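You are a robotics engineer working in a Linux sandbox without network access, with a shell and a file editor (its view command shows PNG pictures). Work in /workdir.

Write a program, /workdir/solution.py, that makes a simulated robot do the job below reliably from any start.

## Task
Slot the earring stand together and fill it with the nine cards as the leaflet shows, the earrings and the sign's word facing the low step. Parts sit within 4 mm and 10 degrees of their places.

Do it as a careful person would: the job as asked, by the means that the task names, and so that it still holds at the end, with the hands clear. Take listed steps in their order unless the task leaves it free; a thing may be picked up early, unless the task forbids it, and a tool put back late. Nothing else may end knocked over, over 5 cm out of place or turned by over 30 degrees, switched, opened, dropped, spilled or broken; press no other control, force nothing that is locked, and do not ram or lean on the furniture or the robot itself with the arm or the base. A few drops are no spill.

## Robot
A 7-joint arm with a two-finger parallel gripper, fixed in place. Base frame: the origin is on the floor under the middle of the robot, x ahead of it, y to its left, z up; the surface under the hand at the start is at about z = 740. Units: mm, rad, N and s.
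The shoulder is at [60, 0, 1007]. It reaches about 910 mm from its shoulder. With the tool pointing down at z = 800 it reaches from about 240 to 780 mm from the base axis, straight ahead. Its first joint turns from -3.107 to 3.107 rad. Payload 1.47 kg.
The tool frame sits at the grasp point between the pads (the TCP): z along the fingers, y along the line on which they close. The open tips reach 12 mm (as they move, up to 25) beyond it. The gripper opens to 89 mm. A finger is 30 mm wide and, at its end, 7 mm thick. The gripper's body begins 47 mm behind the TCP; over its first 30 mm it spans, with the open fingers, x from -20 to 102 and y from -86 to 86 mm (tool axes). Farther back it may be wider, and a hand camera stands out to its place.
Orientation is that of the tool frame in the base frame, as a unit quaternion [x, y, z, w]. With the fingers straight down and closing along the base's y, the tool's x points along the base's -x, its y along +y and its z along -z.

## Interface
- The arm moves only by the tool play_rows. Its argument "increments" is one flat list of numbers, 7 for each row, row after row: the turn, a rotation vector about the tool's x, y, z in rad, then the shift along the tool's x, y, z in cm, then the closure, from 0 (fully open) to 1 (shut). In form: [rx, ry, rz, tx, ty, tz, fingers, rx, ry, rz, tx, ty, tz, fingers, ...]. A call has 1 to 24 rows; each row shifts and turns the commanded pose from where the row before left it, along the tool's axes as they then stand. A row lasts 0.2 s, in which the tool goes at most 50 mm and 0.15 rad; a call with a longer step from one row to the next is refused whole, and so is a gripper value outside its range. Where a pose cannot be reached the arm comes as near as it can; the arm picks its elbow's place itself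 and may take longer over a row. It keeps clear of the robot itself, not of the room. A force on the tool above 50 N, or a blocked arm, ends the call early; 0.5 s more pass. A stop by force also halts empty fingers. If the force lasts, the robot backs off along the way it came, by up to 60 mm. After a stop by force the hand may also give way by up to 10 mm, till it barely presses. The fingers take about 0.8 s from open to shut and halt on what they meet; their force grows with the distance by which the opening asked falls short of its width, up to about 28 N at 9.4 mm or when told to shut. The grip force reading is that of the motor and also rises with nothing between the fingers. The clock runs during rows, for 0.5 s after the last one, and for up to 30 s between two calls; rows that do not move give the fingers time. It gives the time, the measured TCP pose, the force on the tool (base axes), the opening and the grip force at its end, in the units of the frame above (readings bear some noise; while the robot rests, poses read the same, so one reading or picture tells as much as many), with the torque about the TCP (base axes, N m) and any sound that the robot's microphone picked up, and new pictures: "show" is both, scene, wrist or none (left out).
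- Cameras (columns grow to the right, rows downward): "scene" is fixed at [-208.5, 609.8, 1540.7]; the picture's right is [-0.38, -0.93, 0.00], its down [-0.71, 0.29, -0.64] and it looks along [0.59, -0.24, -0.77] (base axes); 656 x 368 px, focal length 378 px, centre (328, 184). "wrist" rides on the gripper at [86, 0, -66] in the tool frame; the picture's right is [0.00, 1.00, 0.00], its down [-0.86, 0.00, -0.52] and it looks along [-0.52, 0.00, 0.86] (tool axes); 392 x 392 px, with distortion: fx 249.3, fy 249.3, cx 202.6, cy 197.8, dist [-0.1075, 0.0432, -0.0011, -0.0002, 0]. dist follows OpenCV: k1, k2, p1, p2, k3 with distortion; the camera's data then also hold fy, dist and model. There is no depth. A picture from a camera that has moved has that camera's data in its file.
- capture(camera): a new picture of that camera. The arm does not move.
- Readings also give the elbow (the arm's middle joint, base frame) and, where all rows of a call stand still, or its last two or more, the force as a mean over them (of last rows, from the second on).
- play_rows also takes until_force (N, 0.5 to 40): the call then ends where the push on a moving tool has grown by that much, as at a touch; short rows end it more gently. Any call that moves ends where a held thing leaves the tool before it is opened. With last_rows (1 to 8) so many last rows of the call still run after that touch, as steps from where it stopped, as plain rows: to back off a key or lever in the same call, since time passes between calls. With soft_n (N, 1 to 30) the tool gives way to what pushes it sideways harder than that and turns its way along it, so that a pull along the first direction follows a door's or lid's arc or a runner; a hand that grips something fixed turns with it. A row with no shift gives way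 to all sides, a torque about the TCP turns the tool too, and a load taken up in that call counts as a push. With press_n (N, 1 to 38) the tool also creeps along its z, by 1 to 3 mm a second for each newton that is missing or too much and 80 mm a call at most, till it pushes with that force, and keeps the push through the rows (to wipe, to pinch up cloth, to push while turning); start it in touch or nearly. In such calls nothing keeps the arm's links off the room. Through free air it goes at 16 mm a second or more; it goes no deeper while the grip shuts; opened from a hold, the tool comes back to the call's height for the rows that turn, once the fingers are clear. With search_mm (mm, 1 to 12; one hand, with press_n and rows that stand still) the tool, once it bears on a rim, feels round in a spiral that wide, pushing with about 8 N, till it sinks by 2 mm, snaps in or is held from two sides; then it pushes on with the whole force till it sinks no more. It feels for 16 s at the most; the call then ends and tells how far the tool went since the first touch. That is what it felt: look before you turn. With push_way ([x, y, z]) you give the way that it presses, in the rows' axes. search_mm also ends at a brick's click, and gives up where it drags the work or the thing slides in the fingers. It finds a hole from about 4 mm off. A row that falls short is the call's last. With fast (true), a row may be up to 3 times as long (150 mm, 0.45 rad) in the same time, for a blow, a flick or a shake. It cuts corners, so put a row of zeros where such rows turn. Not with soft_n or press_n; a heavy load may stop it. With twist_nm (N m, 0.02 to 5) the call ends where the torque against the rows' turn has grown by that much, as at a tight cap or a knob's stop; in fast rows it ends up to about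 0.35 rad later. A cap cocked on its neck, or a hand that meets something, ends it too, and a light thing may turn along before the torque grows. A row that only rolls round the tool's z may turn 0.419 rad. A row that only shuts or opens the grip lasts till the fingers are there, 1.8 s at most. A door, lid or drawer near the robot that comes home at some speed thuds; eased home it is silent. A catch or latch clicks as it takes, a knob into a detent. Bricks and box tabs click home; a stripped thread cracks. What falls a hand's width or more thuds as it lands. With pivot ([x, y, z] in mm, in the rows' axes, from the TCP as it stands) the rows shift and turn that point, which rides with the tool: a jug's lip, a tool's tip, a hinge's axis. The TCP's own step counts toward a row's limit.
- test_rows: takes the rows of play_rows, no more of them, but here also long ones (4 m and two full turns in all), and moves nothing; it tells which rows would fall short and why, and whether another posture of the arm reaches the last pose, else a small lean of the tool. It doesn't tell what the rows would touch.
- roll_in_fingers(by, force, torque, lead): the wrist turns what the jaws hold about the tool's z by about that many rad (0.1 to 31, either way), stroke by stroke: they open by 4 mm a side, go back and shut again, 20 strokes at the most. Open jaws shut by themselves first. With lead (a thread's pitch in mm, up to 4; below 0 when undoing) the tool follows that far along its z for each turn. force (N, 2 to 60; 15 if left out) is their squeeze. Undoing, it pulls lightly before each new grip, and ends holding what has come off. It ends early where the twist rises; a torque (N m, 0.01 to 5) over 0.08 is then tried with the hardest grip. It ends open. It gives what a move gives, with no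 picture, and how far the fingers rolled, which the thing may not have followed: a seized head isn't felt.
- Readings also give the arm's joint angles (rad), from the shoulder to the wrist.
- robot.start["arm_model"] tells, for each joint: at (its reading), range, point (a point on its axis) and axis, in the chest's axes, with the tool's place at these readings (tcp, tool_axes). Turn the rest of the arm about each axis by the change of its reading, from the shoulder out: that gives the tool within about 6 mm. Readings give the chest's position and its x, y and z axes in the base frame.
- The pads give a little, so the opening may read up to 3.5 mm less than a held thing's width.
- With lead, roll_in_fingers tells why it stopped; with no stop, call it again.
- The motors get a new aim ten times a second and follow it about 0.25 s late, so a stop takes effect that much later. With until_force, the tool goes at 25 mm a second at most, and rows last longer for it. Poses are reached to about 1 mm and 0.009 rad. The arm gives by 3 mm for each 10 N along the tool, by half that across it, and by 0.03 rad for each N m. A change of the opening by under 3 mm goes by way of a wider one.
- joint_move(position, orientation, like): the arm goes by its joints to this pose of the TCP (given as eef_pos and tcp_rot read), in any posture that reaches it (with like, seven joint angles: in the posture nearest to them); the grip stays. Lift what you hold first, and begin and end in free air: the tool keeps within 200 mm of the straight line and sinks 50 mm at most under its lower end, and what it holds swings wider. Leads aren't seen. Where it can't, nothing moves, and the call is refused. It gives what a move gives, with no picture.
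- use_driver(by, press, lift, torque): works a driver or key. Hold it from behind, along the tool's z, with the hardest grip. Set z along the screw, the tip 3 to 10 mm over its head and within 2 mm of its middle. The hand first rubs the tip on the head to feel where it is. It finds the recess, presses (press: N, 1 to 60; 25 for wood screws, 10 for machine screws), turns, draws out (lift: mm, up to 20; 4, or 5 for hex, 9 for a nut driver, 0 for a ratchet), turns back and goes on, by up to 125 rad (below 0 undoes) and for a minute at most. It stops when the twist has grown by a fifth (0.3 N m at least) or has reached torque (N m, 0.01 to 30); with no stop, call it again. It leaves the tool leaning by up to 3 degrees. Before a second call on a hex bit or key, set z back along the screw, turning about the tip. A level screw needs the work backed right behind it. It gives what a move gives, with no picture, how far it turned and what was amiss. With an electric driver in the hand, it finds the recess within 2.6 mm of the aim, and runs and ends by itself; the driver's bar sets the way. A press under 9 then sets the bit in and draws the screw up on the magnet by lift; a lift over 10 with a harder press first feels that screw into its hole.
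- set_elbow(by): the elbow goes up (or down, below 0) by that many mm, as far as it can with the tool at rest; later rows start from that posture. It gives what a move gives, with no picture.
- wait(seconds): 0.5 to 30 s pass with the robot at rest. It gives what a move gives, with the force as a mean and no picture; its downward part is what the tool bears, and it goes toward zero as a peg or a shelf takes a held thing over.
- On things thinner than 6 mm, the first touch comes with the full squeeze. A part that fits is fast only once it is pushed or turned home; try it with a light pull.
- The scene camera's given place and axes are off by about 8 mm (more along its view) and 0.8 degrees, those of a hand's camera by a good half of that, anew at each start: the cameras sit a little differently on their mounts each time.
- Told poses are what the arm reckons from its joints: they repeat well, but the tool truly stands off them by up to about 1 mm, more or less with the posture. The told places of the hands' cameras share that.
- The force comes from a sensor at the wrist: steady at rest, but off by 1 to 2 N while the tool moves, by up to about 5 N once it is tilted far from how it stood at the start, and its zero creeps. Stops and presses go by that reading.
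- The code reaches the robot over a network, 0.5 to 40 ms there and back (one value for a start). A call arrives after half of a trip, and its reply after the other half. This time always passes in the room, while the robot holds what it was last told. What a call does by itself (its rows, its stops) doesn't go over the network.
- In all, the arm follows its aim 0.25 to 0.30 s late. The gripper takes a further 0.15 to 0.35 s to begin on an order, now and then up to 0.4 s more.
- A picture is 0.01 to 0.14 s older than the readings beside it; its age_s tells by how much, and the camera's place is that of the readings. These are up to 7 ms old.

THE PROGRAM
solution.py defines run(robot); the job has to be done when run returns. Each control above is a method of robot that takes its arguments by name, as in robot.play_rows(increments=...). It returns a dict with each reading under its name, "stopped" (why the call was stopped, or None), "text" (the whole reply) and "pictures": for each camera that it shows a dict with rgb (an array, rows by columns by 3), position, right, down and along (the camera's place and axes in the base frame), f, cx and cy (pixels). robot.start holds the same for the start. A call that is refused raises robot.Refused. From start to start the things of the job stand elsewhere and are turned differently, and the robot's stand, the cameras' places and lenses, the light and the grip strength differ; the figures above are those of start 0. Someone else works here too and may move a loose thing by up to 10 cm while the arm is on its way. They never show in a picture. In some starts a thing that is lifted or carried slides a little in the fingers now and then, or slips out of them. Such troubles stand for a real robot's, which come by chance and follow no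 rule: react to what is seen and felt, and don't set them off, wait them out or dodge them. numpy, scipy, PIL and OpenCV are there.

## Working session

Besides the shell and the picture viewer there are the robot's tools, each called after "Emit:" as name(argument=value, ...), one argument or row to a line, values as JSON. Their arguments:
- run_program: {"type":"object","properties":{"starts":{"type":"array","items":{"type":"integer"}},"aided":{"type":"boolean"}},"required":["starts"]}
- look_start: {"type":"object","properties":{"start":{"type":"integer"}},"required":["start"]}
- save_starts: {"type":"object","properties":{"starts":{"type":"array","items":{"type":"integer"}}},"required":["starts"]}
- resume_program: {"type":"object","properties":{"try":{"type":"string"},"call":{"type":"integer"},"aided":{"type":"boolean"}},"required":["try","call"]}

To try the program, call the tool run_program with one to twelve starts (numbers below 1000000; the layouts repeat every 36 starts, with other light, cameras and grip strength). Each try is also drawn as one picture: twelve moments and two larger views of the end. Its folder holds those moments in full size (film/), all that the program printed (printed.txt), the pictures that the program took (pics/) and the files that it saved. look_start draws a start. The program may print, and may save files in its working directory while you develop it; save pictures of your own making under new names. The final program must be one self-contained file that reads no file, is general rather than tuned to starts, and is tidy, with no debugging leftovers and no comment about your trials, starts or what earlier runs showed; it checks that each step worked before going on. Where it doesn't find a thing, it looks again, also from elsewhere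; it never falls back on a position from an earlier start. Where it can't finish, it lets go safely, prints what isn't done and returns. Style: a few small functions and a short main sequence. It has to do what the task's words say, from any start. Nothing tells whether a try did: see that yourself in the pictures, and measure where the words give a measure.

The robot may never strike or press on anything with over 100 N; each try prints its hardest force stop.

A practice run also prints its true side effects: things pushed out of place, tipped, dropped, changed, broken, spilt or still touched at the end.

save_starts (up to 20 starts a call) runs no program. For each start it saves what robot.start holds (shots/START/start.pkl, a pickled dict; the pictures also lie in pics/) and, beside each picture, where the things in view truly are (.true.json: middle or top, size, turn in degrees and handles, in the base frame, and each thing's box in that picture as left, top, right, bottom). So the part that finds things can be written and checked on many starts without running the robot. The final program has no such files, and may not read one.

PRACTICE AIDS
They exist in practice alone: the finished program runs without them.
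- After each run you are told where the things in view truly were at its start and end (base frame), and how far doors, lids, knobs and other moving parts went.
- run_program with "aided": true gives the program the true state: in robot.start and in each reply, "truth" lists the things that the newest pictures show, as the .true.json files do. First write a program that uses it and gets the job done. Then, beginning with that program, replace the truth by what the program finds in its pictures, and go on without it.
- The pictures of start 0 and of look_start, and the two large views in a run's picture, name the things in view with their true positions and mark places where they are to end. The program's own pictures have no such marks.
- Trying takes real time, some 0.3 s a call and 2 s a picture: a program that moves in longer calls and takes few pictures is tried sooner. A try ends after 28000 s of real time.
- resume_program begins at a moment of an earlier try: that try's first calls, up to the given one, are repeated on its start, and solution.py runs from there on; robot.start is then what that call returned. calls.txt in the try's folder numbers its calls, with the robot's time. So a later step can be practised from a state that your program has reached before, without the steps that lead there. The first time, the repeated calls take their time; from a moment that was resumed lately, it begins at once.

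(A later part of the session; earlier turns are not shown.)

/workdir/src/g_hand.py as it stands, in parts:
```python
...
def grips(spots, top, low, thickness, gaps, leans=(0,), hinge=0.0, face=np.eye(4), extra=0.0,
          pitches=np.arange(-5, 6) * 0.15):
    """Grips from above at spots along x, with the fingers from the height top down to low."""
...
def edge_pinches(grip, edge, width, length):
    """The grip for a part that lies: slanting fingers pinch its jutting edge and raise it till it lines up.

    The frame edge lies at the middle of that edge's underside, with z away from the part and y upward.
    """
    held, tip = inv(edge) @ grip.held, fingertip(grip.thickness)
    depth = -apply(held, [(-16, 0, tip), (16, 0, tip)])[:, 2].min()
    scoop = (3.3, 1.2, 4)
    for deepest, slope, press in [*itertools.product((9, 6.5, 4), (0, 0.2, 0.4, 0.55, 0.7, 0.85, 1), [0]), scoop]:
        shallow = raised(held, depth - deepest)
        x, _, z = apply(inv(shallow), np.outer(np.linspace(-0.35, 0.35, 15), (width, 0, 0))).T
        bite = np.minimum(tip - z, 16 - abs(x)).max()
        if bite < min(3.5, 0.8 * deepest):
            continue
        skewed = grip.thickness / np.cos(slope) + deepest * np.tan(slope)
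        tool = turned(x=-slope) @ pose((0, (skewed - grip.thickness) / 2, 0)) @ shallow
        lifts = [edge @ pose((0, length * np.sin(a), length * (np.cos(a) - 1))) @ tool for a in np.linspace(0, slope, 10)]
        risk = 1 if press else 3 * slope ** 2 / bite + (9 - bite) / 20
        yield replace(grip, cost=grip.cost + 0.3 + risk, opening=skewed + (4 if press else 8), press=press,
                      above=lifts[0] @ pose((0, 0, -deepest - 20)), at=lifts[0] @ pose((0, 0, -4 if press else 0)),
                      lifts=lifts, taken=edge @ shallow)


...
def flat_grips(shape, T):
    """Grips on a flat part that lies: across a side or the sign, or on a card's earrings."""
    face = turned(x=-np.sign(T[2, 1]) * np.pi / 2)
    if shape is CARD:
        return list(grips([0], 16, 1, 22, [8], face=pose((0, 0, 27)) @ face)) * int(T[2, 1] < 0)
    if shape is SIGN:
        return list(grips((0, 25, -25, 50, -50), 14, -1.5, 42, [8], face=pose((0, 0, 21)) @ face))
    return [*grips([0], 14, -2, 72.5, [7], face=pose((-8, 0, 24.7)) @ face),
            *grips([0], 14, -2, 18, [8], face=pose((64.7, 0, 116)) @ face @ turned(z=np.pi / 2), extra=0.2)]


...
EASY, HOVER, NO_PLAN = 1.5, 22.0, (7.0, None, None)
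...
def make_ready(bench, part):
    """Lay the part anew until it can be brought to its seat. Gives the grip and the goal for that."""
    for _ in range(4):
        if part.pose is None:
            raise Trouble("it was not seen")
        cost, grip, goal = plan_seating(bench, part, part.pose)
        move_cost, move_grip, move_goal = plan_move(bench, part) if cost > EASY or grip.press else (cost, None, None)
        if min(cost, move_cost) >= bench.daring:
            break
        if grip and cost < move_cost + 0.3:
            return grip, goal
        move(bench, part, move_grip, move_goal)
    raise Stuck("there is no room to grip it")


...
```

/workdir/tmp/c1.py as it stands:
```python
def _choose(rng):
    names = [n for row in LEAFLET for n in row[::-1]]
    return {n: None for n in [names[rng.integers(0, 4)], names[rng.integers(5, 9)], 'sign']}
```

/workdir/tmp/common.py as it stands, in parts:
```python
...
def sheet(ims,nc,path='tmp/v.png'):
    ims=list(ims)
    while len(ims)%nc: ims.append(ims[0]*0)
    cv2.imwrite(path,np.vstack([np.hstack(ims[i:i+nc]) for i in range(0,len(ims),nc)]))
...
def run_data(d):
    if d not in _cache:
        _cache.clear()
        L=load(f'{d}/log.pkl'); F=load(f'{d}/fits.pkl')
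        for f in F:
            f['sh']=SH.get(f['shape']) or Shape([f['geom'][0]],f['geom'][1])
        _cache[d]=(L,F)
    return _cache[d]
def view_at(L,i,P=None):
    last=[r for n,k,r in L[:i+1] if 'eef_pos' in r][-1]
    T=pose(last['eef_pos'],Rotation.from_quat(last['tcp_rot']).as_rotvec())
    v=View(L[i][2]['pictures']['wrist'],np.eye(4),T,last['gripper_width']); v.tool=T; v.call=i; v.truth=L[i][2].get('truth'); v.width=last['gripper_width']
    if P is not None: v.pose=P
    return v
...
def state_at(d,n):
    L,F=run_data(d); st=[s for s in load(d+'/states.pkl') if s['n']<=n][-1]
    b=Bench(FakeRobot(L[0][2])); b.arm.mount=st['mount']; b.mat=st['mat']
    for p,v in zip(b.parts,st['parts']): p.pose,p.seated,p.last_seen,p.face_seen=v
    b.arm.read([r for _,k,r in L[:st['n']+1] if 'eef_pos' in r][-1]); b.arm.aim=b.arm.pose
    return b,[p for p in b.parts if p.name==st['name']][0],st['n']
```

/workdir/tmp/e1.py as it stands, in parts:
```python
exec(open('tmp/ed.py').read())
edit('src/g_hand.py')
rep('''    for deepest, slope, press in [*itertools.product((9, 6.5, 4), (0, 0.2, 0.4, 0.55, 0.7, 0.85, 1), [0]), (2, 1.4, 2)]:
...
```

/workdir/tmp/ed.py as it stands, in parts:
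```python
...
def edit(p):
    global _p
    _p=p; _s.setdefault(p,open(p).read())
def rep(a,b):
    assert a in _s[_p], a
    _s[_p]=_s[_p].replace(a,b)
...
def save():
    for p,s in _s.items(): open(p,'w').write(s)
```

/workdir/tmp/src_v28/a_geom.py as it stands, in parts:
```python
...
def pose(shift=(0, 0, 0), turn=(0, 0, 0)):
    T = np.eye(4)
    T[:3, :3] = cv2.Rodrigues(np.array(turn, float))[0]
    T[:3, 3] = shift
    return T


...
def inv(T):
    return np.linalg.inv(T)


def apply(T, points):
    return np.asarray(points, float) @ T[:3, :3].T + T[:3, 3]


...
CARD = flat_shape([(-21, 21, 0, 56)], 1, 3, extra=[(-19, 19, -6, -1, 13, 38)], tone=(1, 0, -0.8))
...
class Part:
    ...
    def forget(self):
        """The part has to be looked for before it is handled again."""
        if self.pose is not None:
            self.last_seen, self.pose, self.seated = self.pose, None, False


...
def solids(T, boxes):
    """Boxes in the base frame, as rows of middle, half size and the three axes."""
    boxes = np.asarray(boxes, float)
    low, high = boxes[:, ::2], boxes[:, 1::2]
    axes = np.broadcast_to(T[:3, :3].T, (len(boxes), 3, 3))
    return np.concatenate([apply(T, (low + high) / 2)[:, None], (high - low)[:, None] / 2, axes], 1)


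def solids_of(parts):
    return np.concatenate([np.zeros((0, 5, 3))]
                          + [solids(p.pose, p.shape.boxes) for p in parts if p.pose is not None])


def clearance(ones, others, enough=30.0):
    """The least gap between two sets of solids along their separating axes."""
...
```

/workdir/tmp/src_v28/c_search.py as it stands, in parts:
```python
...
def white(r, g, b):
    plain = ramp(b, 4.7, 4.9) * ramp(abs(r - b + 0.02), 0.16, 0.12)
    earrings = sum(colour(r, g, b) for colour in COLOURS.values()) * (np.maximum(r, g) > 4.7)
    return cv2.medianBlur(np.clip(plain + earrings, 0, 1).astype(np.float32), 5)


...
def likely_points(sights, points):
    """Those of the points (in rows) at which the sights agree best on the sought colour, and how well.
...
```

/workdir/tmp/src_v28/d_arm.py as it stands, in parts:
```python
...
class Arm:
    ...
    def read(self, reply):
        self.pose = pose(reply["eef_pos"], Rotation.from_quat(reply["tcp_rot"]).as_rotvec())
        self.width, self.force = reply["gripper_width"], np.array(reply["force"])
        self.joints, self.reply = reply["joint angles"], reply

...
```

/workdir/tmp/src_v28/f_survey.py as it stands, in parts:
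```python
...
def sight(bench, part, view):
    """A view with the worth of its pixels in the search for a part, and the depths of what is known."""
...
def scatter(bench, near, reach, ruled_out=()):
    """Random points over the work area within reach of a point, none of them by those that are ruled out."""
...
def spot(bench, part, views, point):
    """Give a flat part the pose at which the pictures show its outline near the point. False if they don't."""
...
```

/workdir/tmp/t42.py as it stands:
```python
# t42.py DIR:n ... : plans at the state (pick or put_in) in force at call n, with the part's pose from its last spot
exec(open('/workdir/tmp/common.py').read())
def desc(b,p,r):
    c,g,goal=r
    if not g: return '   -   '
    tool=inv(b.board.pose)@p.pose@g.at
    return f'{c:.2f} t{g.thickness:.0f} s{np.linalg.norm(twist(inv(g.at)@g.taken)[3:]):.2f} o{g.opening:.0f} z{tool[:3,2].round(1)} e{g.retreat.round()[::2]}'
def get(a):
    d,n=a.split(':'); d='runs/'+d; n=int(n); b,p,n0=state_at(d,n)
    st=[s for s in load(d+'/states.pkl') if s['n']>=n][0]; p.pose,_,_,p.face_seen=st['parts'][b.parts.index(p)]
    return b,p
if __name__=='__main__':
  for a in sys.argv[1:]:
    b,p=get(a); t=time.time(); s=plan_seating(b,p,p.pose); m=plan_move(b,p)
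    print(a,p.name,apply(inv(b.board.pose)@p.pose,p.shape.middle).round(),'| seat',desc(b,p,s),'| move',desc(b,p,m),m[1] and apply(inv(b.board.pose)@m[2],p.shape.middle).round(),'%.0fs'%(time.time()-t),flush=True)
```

```bash
cd /workdir && python - <<'EOF'
exec(open('tmp/ed.py').read())
edit('src/g_hand.py')
rep("""    scoop = (3.3, 1.2, 4)
    for deepest, slope, press in [*itertools.product((9, 6.5, 4), (0, 0.2, 0.4, 0.55, 0.7, 0.85, 1), [0]), scoop]:
""","""    scoops = [(3.3, 1.2, 4), (5.5, 1.2, 4)]
    for deepest, slope, press in [*itertools.product((9, 6.5, 4), (0, 0.2, 0.4, 0.55, 0.7, 0.85, 1), [0]), *scoops]:
""")
rep("pose((0, 0, -4 if press else 0))","pose((0, 0, -5.3 if press else 0))")
rep("""        return list(grips((0, 25, -25, 50, -50), 14, -1.5, 42, [8], face=pose((0, 0, 21)) @ face))
""","""        lean = np.clip(np.arcsin(-(T @ face)[2, 1]), -0.4, 0.4)
        return list(grips((0, 25, -25, 50, -50, 70, -70), 14, -1.5 - 21 * abs(lean), 42, [8, 4], [lean],
                          face=pose((0, 0, 21)) @ face, extra=-3 * abs(lean)))
""")
save()
EOF
OMP_NUM_THREADS=1 python tmp/t42.py 034_start71:491 034_start135:806 034_start69:356 034_start135:382 034_start71:281 & (sed -i 's/^    b,p=f\[.bench.\],f\[.part.\]; /    b,p=f["bench"],f["part"]\n    if p.shape is SIDE: continue\n    /' tmp/t18.py; OMP_NUM_THREADS=1 python tmp/t18.py > tmp/o18.txt); wait; cat tmp/o18.txt
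```

```text
034_start71:491 red disc [-251. -121.   14.] | seat    -    | move 3.01 t2 s1.20 o24 z[ 0.3 -0.3 -0.9] e[-40.  -0.] [251. -95.  15.] 6s
034_start135:806 sign [-231.   31.    8.] | seat    -    | move 1.20 t42 s0.37 o58 z[-0.4 -0.  -0.9] e[0. 0.] [245.  27.  16.] 6s
034_start69:356 red bar [ 246. -124.    6.] | seat    -    | move 2.55 t2 s1.20 o18 z[-0.4  0.  -0.9] e[40.  0.] [251. -95.  15.] 5s
034_start135:382 red bar [-249.  -76.   16.] | seat    -    | move 1.63 t2 s0.40 o14 z[-0.   0.5 -0.8] e[ 0. 40.] [237. -95.  20.] 4s
034_start71:281 yellow bar [-249. -188.    2.] | seat    -    | move 2.58 t2 s1.20 o18 z[-0.4  0.5 -0.8] e[-40.  -0.] [ 245. -101.   15.] 6s
44:101 yellow disc | seat    -    | move 1.86 t2 s0.85 o21 z[ 0.   0.7 -0.7] e[ 0. 40.] [237. -95.  20.] 0 4s
44:126 teal disc | seat    -    | move 3.67 t2 s1.20 o24 z[-0.3  0.3 -0.9] e[40.  0.] [ 245. -101.   15.] 0 8s
44:188 teal drop | seat    -    | move 2.67 t2 s1.20 o18 z[-0.  -0.3 -0.9] e[ 0. 40.] [245. -87.  20.] 0 7s
44:253 yellow bar | seat    -    | move 2.57 t2 s1.20 o18 z[ 0.3  0.2 -0.9] e[-40.  -0.] [245. -89.  15.] 0 5s
44:275 sign | seat    -    | move 0.88 t42 s0.02 o58 z[ 0.  0. -1.] e[0. 0.] [245.  77.  16.] 2 2s
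46:103 yellow disc | seat    -    | move 2.12 t2 s1.00 o26 z[ 0.   0.7 -0.7] e[  0. -40.] [ 240. -100.   20.] 0 4s
46:142 red disc | seat 1.36 t2 s1.20 o18 z[ 0.   0.3 -1. ] e[ 0. 40.] | move 0.16 t22 s0.00 o38 z[ 0.   0.6 -0.8] e[0. 0.] [290.   2.  15.] 0 1s
46:178 yellow drop | seat    -    | move 1.72 t2 s0.70 o18 z[ 0.3  0.6 -0.8] e[28. 28.] [236. -95.  25.] 0 5s
46:217 teal bar | seat    -    | move 1.79 t2 s0.85 o21 z[ 0.   0.1 -1. ] e[ 0. 40.] [ 240. -100.   20.] 0 4s
46:274 sign | seat 0.66 t4 s0.00 o24 z[-0.4 -0.  -0.9] e[ 0. 52.] | move 1.87 t4 s0.00 o24 z[-0.4 -0.  -0.9] e[ 0. 52.] [ 245. -107.   15.] 0 2s
48:126 teal disc | seat 1.37 t2 s1.20 o18 z[-0.   0.4 -0.9] e[ 0. 40.] | move 2.12 t22 s0.00 o38 z[ 0.1  0.7 -0.7] e[0. 0.] [200.   2.  15.] 0 10s
48:152 red disc | seat    -    | move 2.58 t2 s1.20 o24 z[ 0.3  0.1 -1. ] e[-28. -28.] [245. -86.  25.] 0 6s
48:179 red drop | seat    -    | move 1.74 t2 s0.70 o18 z[-0.6  0.2 -0.8] e[28. 28.] [ 245. -104.   25.] 0 4s
48:206 yellow drop | seat 4.20 t2 s1.20 o24 z[-0.2  0.1 -1. ] e[ 0. 40.] | move 3.15 t2 s1.20 o24 z[ 0.4  0.3 -0.9] e[  0. -40.] [ 250. -100.   20.] 0 8s
48:288 sign | seat    -    | move 1.76 t42 s0.40 o58 z[-0.1  0.1 -1. ] e[0. 0.] [245.  77.  16.] 3 8s
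57:147 red drop | seat    -    | move 1.61 t2 s0.40 o14 z[-0.  -0.5 -0.9] e[ 0. 40.] [250. -90.  20.] 0 5s
57:231 red bar | seat    -    | move 2.57 t2 s1.20 o18 z[-0.1  0.1 -1. ] e[-40.  -0.] [ 245. -101.   15.] 0 7s
57:270 sign | seat 0.23 t4 s0.00 o24 z[-0.1 -0.  -1. ] e[ 0. 52.] | move 1.44 t4 s0.00 o24 z[-0.1 -0.  -1. ] e[ 0. 52.] [ 245. -107.   15.] 0 0s
```

```bash
cd /workdir && python tmp/show.py 1.2 3 035s69:36 :39 :42; sed -n 1,189p src/c_search.py | grep -n "def " ; sed -n '/^def likely_points/,$p' src/c_search.py
```

```text
1:def grid(frame, extent, cell):
6:def ground_map(views, frame, extent, cell, measure, blocks):
16:def best_places(values, extent, cell, pattern, radius, headings, count):
33:def board_guesses(views, height):
35:    def blueness(view):
38:    def pattern(x, y):
52:def centring(views):
61:def mat_colour(view, board):
68:def log_colours(view, mat):
73:def ramp(value, low, high):
77:def walnut(r, g, b):
81:def patch(length, width):
83:    def pattern(x, y):
97:def front_map(views, shape, T, extent, measure, blocks, proud):
104:def likeness(name, T, views, mat, blocks):
114:def ink(r, g, b):
121:def lettering(shape, T, views, mat, blocks):
128:def white(r, g, b):
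134:def birch(r, g, b):
138:def green(r, g, b):
143:def face_points(shape, count):
152:def coverage(points, middles, turns, sights):
164:def likely_points(sights, points):
179:def cover(shape, sights, starts, random):
def likely_points(sights, points):
    """Those of the points (in rows) at which the sights agree best on the sought colour, and how well.

    A sight is a view, the worth of its pixels, and the depths of the known things.
    """
    votes = 0
    for view, worth, depths in sights:
        local = apply(inv(view.pose), points)
        uv = view.pixels(local)
        votes = votes + sample(cv2.blur(worth, (15, 15)), uv) * view.inside(uv) * (local[..., 2] < sample(depths, uv))
    best = points.reshape(-1, 3)[np.argsort(-votes.ravel())[:300]]
    loneliness = np.minimum(np.linalg.norm(best - best[:, None], axis=2), 80).sum(1)
    return best[np.argsort(loneliness)], votes.max()


def cover(shape, sights, starts, random):
    """Breed poses of a flat shape, from these points on, toward the one that covers its colour best."""
    middles, turns = np.resize(starts, (6000, 3)), Rotation.from_quat(random.normal(size=(6000, 4)))
    for step in np.geomspace(10, 0.5, 24):
        merit = coverage(face_points(shape, 90 if step > 3 else 300), middles, turns, sights)
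        best = np.resize(np.argsort(-merit)[:int(20 + 10 * step)], 1200)
        moves = random.normal(size=(2, 1200, 3)) * step * np.linspace(0, 1, 1200)[:, None] ** 0.5
        middles, turns = middles[best] + moves[0], turns[best] * Rotation.from_rotvec(moves[1] / shape.levers)
    return pose(middles[0], turns[0].as_rotvec()) @ pose(-shape.middle)
```

View /workdir/tmp/v.png

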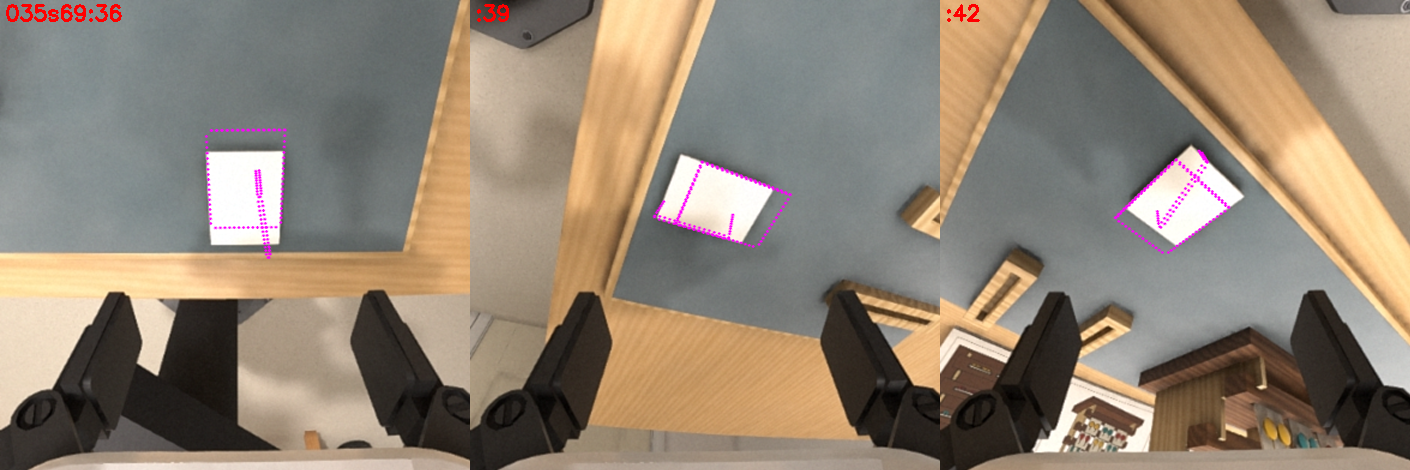

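```bash
cd /workdir && sed -n '/^def white/,/^def likely_points/p' src/c_search.py | head -36; sed -n '/^def mat_colour/,/^def ramp/p' src/c_search.py; cat > tmp/t44.py <<'EOF'
exec(open('/workdir/tmp/common.py').read())
VERBOSE=True
b,p,n0=state_at('runs/034_start69',346)
L,F=run_data('runs/035_start69'); fs=[f for f in F if f['n']==42 and f['who']=='spot']; B=inv(b.board.pose)
for f in fs: print(apply(B@f['guess'],CARD.middle).round(),f['guess'][2,1].round(2),round(f['score'],2))
views=[view_at(L,c,P) for c,P in fs[0]['views']]; p.forget()
S=[sight(b,p,v) for v in views]
sheet([np.uint8(np.clip(s[1]*127+127,0,255))[...,None].repeat(3,2) for s in S],3)
pt=np.array([403,274,756.])
st,v=likely_points(S,scatter(b,pt,90)); print(v,apply(B,st).mean(0),apply(B,st).std(0))
spot(b,p,views,pt)
EOF
OMP_NUM_THREADS=1 python tmp/t44.py
```

```text
def white(r, g, b):
    plain = ramp(b, 4.7, 4.9) * ramp(abs(r - b + 0.02), 0.16, 0.12)
    earrings = sum(colour(r, g, b) for colour in COLOURS.values()) * (np.maximum(r, g) > 4.7)
    return cv2.medianBlur(np.clip(plain + earrings, 0, 1).astype(np.float32), 5)


def birch(r, g, b):
    return ramp(g - b, 0.06, 0.13) * ramp(r - g - 0.45 * (g - b), 0.08, 0.03)


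def green(r, g, b):
    plain = ramp(g - r, 0.02, 0.1) * ramp(2 * g - r - b, 0.13, 0.19)
    return cv2.morphologyEx(cv2.medianBlur(plain.astype(np.float32), 3), cv2.MORPH_CLOSE, np.ones((7, 7)))


def face_points(shape, count):
    """Points spread over a flat shape, from its middle."""
    low, high = shape.corners.min(0), shape.corners.max(0)
    shares = np.c_[(np.arange(count) + 0.5) / count, np.zeros(count), (np.arange(count) * 0.618 + 0.3) % 1]
    points = (low + shares * (high - low)) * (1, 0, 1)
    within = ((points[:, None] >= shape.boxes[:, ::2]) & (points[:, None] <= shape.boxes[:, 1::2])).all(2)
    return points[within.any(1)] - shape.middle


def coverage(points, middles, turns, sights):
    """How much of the sought colour, less all else, a flat shape covers at each of many poses."""
    axes, total = turns.as_matrix(), 0
    for view, worth, depths in sights:
        local = apply(inv(view.pose), middles[:, None] + points @ axes.transpose(0, 2, 1))
        uv, ahead = view.pixels(local), np.maximum(local[..., 2], 50)
        area = np.abs(np.sum((middles - view.pose[:3, 3]) * axes[..., 1], 1))[:, None] / ahead ** 2
        seen = view.inside(uv) & (ahead < sample(depths, uv, cv2.INTER_NEAREST))
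        total = total + np.mean(sample(worth, uv) * seen * area, 1)
    return total


def mat_colour(view, board):
    uv = view.project(apply(board, [(x, y, 0) for x in range(-330, 340, 15) for y in range(-150, 110, 15)]))
    colours = sample(view.rgb, uv[view.inside(uv)][None])[0] + 1
    bluest = np.argsort(colours[:, 0] / colours[:, 2])[:len(colours) // 2]
    return np.median(colours[bluest], 0)


def log_colours(view, mat):
    """The picture's log red, green and blue, balanced so that the mat has its usual colour."""
    return np.moveaxis(np.log(cv2.GaussianBlur(view.rgb, (0, 0), 0.8) * (85, 104, 114) / mat + 12), 2, 0)


def ramp(value, low, high):
[ 260. -138.    1.] 0.07 0.2
[ 258. -142.   -4.] -0.03 0.19
[ 257. -142.   -4.] 0.02 0.19
[ 258. -141.   -4.] -0.03 0.22
[ 246. -125.    6.] 1.0 0.35
1.9203227 [ 260.22308276 -149.35674031    7.73610602] [2.43642346 7.08917789 4.66906369]
    spot red bar 0.35 [ 247. -152.    6.    0. -127. -127.]
```

View /workdir/tmp/v.png

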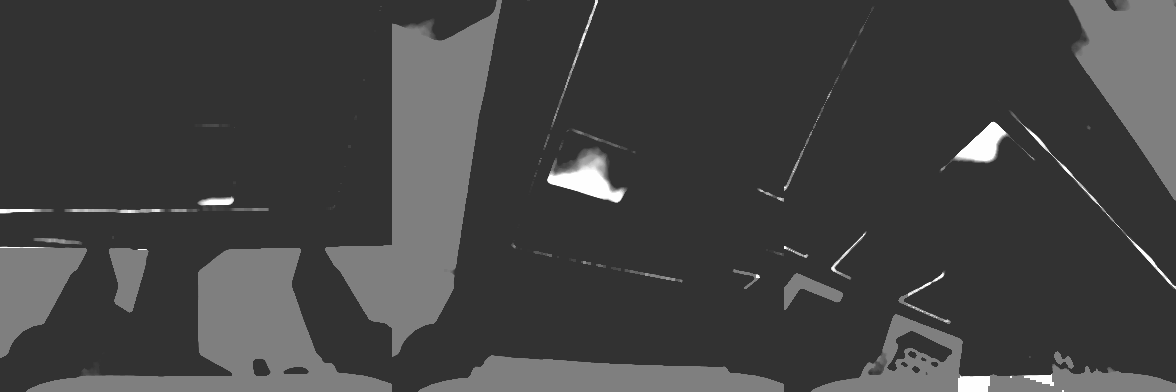

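```bash
cd /workdir && python - <<'EOF'
exec(open('tmp/ed.py').read())
edit('src/c_search.py')
rep('''so that the mat has its usual colour."""
    return np.moveaxis(np.log(cv2.GaussianBlur(view.rgb, (0, 0), 0.8) * (85, 104, 114) / mat + 12), 2, 0)
''','''so that the mat has its usual colour and glare stays white."""
    gain = (85, 104, 114) / mat
    balanced = np.minimum(cv2.GaussianBlur(view.rgb, (0, 0), 0.8) * gain, 255 * gain.min())
    return np.moveaxis(np.log(balanced + 12), 2, 0)
''')
save()
edit('src/g_hand.py')
rep("""        if min(cost, move_cost) >= bench.daring:
""","""        in_stand = clearance(solids(part.pose, part.shape.boxes), solids_of(bench.rails), 20) < 20
        if min(cost, move_cost) >= (NO_PLAN[0] if in_stand else bench.daring):
""")
save()
EOF
OMP_NUM_THREADS=1 python tmp/t44.py | tail -3; sed -n '/^COLOURS/,/^def white/p' src/c_search.py
```

```text
3.0 [ 247.89387454 -138.58897141    8.07451511] [ 6.98518927 10.87037197  5.75781874]
    spot red bar 0.79 [ 247. -165.    6.    0. -127. -128.]
    matches red bar [0. 0. 0. 0.] [0. 0. 0. 0. 0. 0. 0. 0. 0.] [ 0.  -0.1 -0.1  0. ]
COLOURS = {"red": lambda r, g, b: 1.0 * (r - g > 0.45), "teal": lambda r, g, b: 1.0 * (g - r > 0.35),
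           "yellow": lambda r, g, b: 1.0 * (g - b > 0.65)}
EARRINGS = {"disc": lambda x, z: np.hypot(x, z - 29) < 8.5,
            "bar": lambda x, z: (abs(x) < 4.3) & (abs(z - 25.5) < 13.5),
            "drop": lambda x, z: (np.hypot(x, z - 23) < 7) | (z > 23) & (abs(x) < 0.42 * (40 - z))}


def front_map(views, shape, T, extent, measure, blocks, proud):
    """What the pictures show just in front of a flat shape, for each mm of its x and z."""
    front = T @ pose((0, shape.plate[0, 2] - proud, 0), (np.pi / 2, 0, 0))
    facing = [view for view in views if apply(inv(front), view.pose[:3, 3])[2] > 20] or views
    return ground_map(facing, front, extent, 1, measure, np.r_[blocks, solids(T, shape.plate)])


def likeness(name, T, views, mat, blocks):
    """How well the face of the card at T shows the earrings of that name, from 0 to 1."""
    colour, form = name.split()
    shown = front_map(views, CARD, T, (-21, 22, 10, 44),
                      lambda view: COLOURS[colour](*log_colours(view, mat)), blocks, 3.5)
    x, z = np.meshgrid(np.arange(-21, 22), np.arange(10, 44))
    drawn = EARRINGS[form](abs(x) - 10, z)
    return np.nansum(np.minimum(shown, drawn)) / (np.nansum(np.maximum(shown, drawn)) + 10)


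def ink(r, g, b):
    return 1.0 * (cv2.morphologyEx(g, cv2.MORPH_BLACKHAT, np.ones((7, 7))) > 0.06)


WORDS = {CARD: ((-15, 16, 46, 54), ink), SIGN: ((-45, 45, 16, 30), lambda r, g, b: 1.0 * (g - r < 0.12))}


def lettering(shape, T, views, mat, blocks):
    """How plainly the pictures show letters where a card or the sign at T has them; 0 if unseen."""
    extent, colour = WORDS[shape]
    shown = front_map(views, shape, T, extent, lambda view: colour(*log_colours(view, mat)), blocks, 0.2)
    return np.nansum(shown - 0.1) / shown.size


def white(r, g, b):
```

```bash
cd /workdir && cat src/*.py tmp/dbg.py tmp/slip.py tmp/c1.py > solution.py
```

```text
(no output)
```

Emit:
run_program(
  starts=[72,73,99,107],
  aided=true,
)

```text
start 72: the program ran to its end; ended at 3550 s after 1177 calls; force stops 0; side effects: none; picture: runs/039_start72/film.png
truly, at the start (base frame, mm): stepped side middle [575.0, 370.0, 847.0], turned -45.0 degrees; stepped side middle [639.0, 306.0, 847.0], turned -45.0 degrees; slotted rail middle [405.0, 197.0, 758.0], turned 143.0 degrees; red disc earring card middle [148.0, 579.0, 786.0], turned -45.0 degrees; teal disc earring card middle [231.0, 574.0, 786.0], turned -45.0 degrees; yellow disc earring card middle [65.0, 584.0, 786.0], turned -45.0 degrees; slotted rail middle [494.0, 226.0, 761.0], turned -45.0 degrees; teal drop earring card middle [143.0, 662.0, 786.0], turned -45.0 degrees; yellow drop earring card middle [153.0, 496.0, 786.0], turned -45.0 degrees; red drop earring card middle [192.0, 535.0, 786.0], turned -45.0 degrees; slotted rail middle [529.0, 387.0, 761.0], turned 35.0 degrees; yellow bar earring card middle [109.0, 540.0, 786.0], turned -45.0 degrees; red bar earring card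 middle [104.0, 623.0, 786.0], turned -45.0 degrees; teal bar earring card middle [187.0, 618.0, 786.0], turned -45.0 degrees; earrings sign middle [272.0, 689.0, 773.0], turned -45.0 degrees; earring stand base middle [396.0, 474.0, 761.0], turned -45.0 degrees
truly, at the end (base frame, mm): stepped side middle [335.0, 534.0, 851.0], turned -45.0 degrees; stepped side middle [456.0, 414.0, 851.0], turned -45.0 degrees; slotted rail middle [389.0, 467.0, 829.0], turned 135.0 degrees; red disc earring card middle [316.0, 470.0, 823.0], turned -45.0 degrees; teal disc earring card middle [354.0, 432.0, 823.0], turned -45.0 degrees; yellow disc earring card middle [377.0, 528.0, 773.0], turned -57.0 degrees; slotted rail middle [474.0, 409.0, 870.0], turned 29.0 degrees; teal drop earring card middle [347.0, 500.0, 857.0], turned -45.0 degrees; yellow drop earring card middle [385.0, 463.0, 857.0], turned -45.0 degrees; red drop earring card middle [423.0, 425.0, 857.0], turned -45.0 degrees; slotted rail middle [359.0, 436.0, 795.0], turned 135.0 degrees; yellow bar earring card middle [350.0, 321.0, 756.0], turned 158.0 degrees; red bar earring card middle [445.0, 400.0, 872.0], turned 0.0 degrees; teal bar earring card middle [504.0, 231.0, 756.0], turned 136.0 degrees; earrings sign middle [441.0, 519.0, 941.0], turned -45.0 degrees; earring stand base middle [396.0, 474.0, 761.0], turned -45.0 degrees
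yellow disc: it slipped out
yellow disc: there is no room to grip it
teal drop: it slipped out
teal drop: there is no room to grip it
teal bar: the fingers met something
teal bar: it did not go in
teal bar: there is no room to grip it
yellow disc: there is no room to grip it
teal drop: there is no room to grip it
teal bar: the fingers missed it
yellow disc: it was not seen
yellow disc: it was not found
teal drop: there is no room to grip it
teal bar: CAP
yellow disc: there is no room to grip it
teal bar: CAP
yellow disc: there is no room to grip it
teal bar: CAP
sign: it slipped out
sign: it does not sit in its place
sign: there is no room to grip it
top rail: it was not seen
top rail: it was not seen
top rail: it was not seen
yellow disc: there is no room to grip it
top rail: it was not seen
top rail: it was not seen
top rail: it was not seen
yellow disc: there is no room to grip it
top rail: it was not seen
top rail: it was not seen
top rail: it was not seen
yellow disc: there is no room to grip it
top rail: it was not seen
top rail: it was not seen
top rail: it was not seen
yellow disc: there is no room to grip it
top rail: it was not seen
top rail: it was not seen
top rail: it has been moved
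yellow disc: there is no room to grip it
The work can't go on.
Not done: top rail, yellow disc, teal bar

start 73: the program ran to its end; ended at 2385 s after 845 calls; force stops 0; side effects: none; picture: runs/039_start73/film.png
truly, at the start (base frame, mm): stepped side middle [610.0, 405.0, 847.0], turned -45.0 degrees; stepped side middle [674.0, 342.0, 847.0], turned -45.0 degrees; slotted rail middle [491.0, 223.0, 761.0], turned -45.0 degrees; red disc earring card middle [183.0, 615.0, 786.0], turned -45.0 degrees; teal disc earring card middle [266.0, 610.0, 786.0], turned -45.0 degrees; yellow disc earring card middle [101.0, 620.0, 786.0], turned -45.0 degrees; slotted rail middle [712.0, 261.0, 749.0], turned -135.0 degrees; teal drop earring card middle [178.0, 697.0, 786.0], turned -45.0 degrees; yellow drop earring card middle [188.0, 532.0, 786.0], turned -45.0 degrees; red drop earring card middle [227.0, 571.0, 786.0], turned -45.0 degrees; slotted rail middle [568.0, 299.0, 761.0], turned -45.0 degrees; yellow bar earring card middle [144.0, 576.0, 786.0], turned -45.0 degrees; red bar earring card middle [139.0, 658.0, 786.0], turned -45.0 degrees; teal bar earring card middle [222.0, 653.0, 786.0], turned -45.0 degrees; earrings sign middle [308.0, 725.0, 773.0], turned -45.0 degrees; earring stand board middle [414.0, 491.0, 753.0], turned -45.0 degrees
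truly, at the end (base frame, mm): stepped side middle [372.0, 569.0, 851.0], turned -45.0 degrees; stepped side middle [491.0, 449.0, 851.0], turned -45.0 degrees; slotted rail middle [425.0, 503.0, 829.0], turned -45.0 degrees; red disc earring card middle [352.0, 506.0, 823.0], turned -45.0 degrees; teal disc earring card middle [390.0, 467.0, 823.0], turned -45.0 degrees; yellow disc earring card middle [428.0, 429.0, 823.0], turned -45.0 degrees; slotted rail middle [456.0, 534.0, 863.0], turned -45.0 degrees; teal drop earring card middle [638.0, 305.0, 770.0], turned 135.0 degrees; yellow drop earring card middle [420.0, 499.0, 857.0], turned -45.0 degrees; red drop earring card middle [459.0, 460.0, 857.0], turned -45.0 degrees; slotted rail middle [394.0, 472.0, 795.0], turned -45.0 degrees; yellow bar earring card middle [414.0, 567.0, 891.0], turned -45.0 degrees; red bar earring card middle [452.0, 529.0, 891.0], turned -45.0 degrees; teal bar earring card middle [489.0, 491.0, 891.0], turned -45.0 degrees; earrings sign middle [538.0, 269.0, 754.0], turned -45.0 degrees; earring stand base middle [431.0, 509.0, 761.0], turned -45.0 degrees
middle rail: it has been moved
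red disc: it slipped out
teal drop: it slipped out
teal drop: there is no room to grip it
teal bar: there is no room to grip it
teal drop: there is no room to grip it
teal drop: there is no room to grip it
teal drop: there is no room to grip it
teal drop: CAP
sign: there is no room to grip it
sign: it slipped out
sign: there is no room to grip it
sign: there is no room to grip it
sign: there is no room to grip it
sign: CAP
The work can't go on.
Not done: teal drop, sign

start 99: the program ran to its end; ended at 2603 s after 906 calls; force stops 0; side effects: none; picture: runs/039_start99/film.png
truly, at the start (base frame, mm): stepped side middle [575.0, 441.0, 847.0], turned -45.0 degrees; stepped side middle [639.0, 377.0, 847.0], turned -45.0 degrees; slotted rail middle [456.0, 258.0, 761.0], turned -45.0 degrees; red disc earring card middle [148.0, 650.0, 786.0], turned -45.0 degrees; teal disc earring card middle [231.0, 645.0, 786.0], turned -45.0 degrees; yellow disc earring card middle [65.0, 655.0, 786.0], turned -45.0 degrees; slotted rail middle [532.0, 241.0, 761.0], turned -43.0 degrees; teal drop earring card middle [143.0, 733.0, 786.0], turned -45.0 degrees; yellow drop earring card middle [153.0, 567.0, 786.0], turned -45.0 degrees; red drop earring card middle [192.0, 606.0, 786.0], turned -45.0 degrees; slotted rail middle [696.0, 318.0, 759.0], turned -113.0 degrees; yellow bar earring card middle [109.0, 611.0, 786.0], turned -45.0 degrees; red bar earring card middle [104.0, 694.0, 786.0], turned -45.0 degrees; teal bar earring card middle [187.0, 689.0, 786.0], turned -45.0 degrees; earrings sign middle [272.0, 760.0, 773.0], turned -45.0 degrees; earring stand board middle [378.0, 527.0, 753.0], turned -45.0 degrees
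truly, at the end (base frame, mm): stepped side middle [332.0, 601.0, 851.0], turned -44.0 degrees; stepped side middle [453.0, 482.0, 851.0], turned -44.0 degrees; slotted rail middle [386.0, 535.0, 829.0], turned -44.0 degrees; red disc earring card middle [312.0, 537.0, 823.0], turned -44.0 degrees; teal disc earring card middle [351.0, 499.0, 823.0], turned -44.0 degrees; yellow disc earring card middle [602.0, 340.0, 769.0], turned 135.0 degrees; slotted rail middle [417.0, 566.0, 863.0], turned -44.0 degrees; teal drop earring card middle [343.0, 568.0, 857.0], turned -44.0 degrees; yellow drop earring card middle [382.0, 530.0, 857.0], turned -44.0 degrees; red drop earring card middle [420.0, 492.0, 857.0], turned -44.0 degrees; slotted rail middle [355.0, 504.0, 795.0], turned -44.0 degrees; yellow bar earring card middle [374.0, 599.0, 891.0], turned -44.0 degrees; red bar earring card middle [413.0, 562.0, 891.0], turned -44.0 degrees; teal bar earring card middle [451.0, 524.0, 891.0], turned -44.0 degrees; earrings sign middle [234.0, 710.0, 754.0], turned -45.0 degrees; earring stand base middle [393.0, 542.0, 761.0], turned -44.0 degrees
low rail: the fingers met something
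middle rail: the fingers met something
middle rail: the fingers met something
middle rail: the fingers met something
middle rail: the fingers met something
middle rail: the fingers met something
yellow disc: it slipped out
yellow disc: there is no room to grip it
teal bar: it slipped out
teal bar: there is no room to grip it
yellow bar: it did not come free
yellow bar: there is no room to grip it
yellow disc: there is no room to grip it
yellow disc: there is no room to grip it
yellow disc: there is no room to grip it
yellow disc: CAP
sign: there is no room to grip it
sign: it slipped out
sign: there is no room to grip it
sign: there is no room to grip it
sign: there is no room to grip it
sign: there is no room to grip it
The work can't go on.
Not done: yellow disc, sign

start 107: the program ran to its end; ended at 1966 s after 718 calls; force stops 0; side effects: none; picture: runs/039_start107/film.png
truly, at the start (base frame, mm): stepped side middle [469.0, 334.0, 847.0], turned -45.0 degrees; stepped side middle [532.0, 271.0, 847.0], turned -45.0 degrees; slotted rail middle [194.0, 382.0, 761.0], turned -44.0 degrees; red disc earring card middle [42.0, 544.0, 786.0], turned -45.0 degrees; teal disc earring card middle [125.0, 539.0, 786.0], turned -45.0 degrees; yellow disc earring card middle [-41.0, 549.0, 786.0], turned -45.0 degrees; slotted rail middle [388.0, 190.0, 761.0], turned -45.0 degrees; teal drop earring card middle [37.0, 626.0, 786.0], turned -45.0 degrees; yellow drop earring card middle [47.0, 461.0, 786.0], turned -45.0 degrees; red drop earring card middle [86.0, 500.0, 786.0], turned -45.0 degrees; slotted rail middle [426.0, 228.0, 761.0], turned -45.0 degrees; yellow bar earring card middle [3.0, 505.0, 786.0], turned -45.0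 degrees; red bar earring card middle [-2.0, 588.0, 786.0], turned -45.0 degrees; teal bar earring card middle [81.0, 583.0, 786.0], turned -45.0 degrees; earrings sign middle [166.0, 654.0, 773.0], turned -45.0 degrees; earring stand base middle [290.0, 438.0, 761.0], turned -45.0 degrees
truly, at the end (base frame, mm): stepped side middle [229.0, 498.0, 851.0], turned -45.0 degrees; stepped side middle [350.0, 379.0, 851.0], turned -45.0 degrees; slotted rail middle [314.0, 463.0, 863.0], turned -45.0 degrees; red disc earring card middle [209.0, 435.0, 823.0], turned -45.0 degrees; teal disc earring card middle [496.0, 236.0, 769.0], turned 135.0 degrees; yellow disc earring card middle [286.0, 359.0, 823.0], turned -45.0 degrees; slotted rail middle [283.0, 432.0, 829.0], turned -45.0 degrees; teal drop earring card middle [240.0, 465.0, 857.0], turned -45.0 degrees; yellow drop earring card middle [278.0, 428.0, 857.0], turned -45.0 degrees; red drop earring card middle [316.0, 390.0, 857.0], turned -45.0 degrees; slotted rail middle [252.0, 401.0, 795.0], turned -45.0 degrees; yellow bar earring card middle [271.0, 497.0, 891.0], turned -45.0 degrees; red bar earring card middle [309.0, 459.0, 891.0], turned -45.0 degrees; teal bar earring card middle [347.0, 421.0, 891.0], turned -45.0 degrees; earrings sign middle [335.0, 484.0, 941.0], turned -45.0 degrees; earring stand base middle [290.0, 438.0, 761.0], turned -45.0 degrees
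low rail: the fingers met something
teal disc: it slipped out
teal disc: there is no room to grip it
red bar: it slipped out
teal disc: there is no room to grip it
teal disc: there is no room to grip it
teal disc: there is no room to grip it
teal disc: there is no room to grip it
sign: it slipped out
sign: there is no room to grip it
The stand is complete.
```

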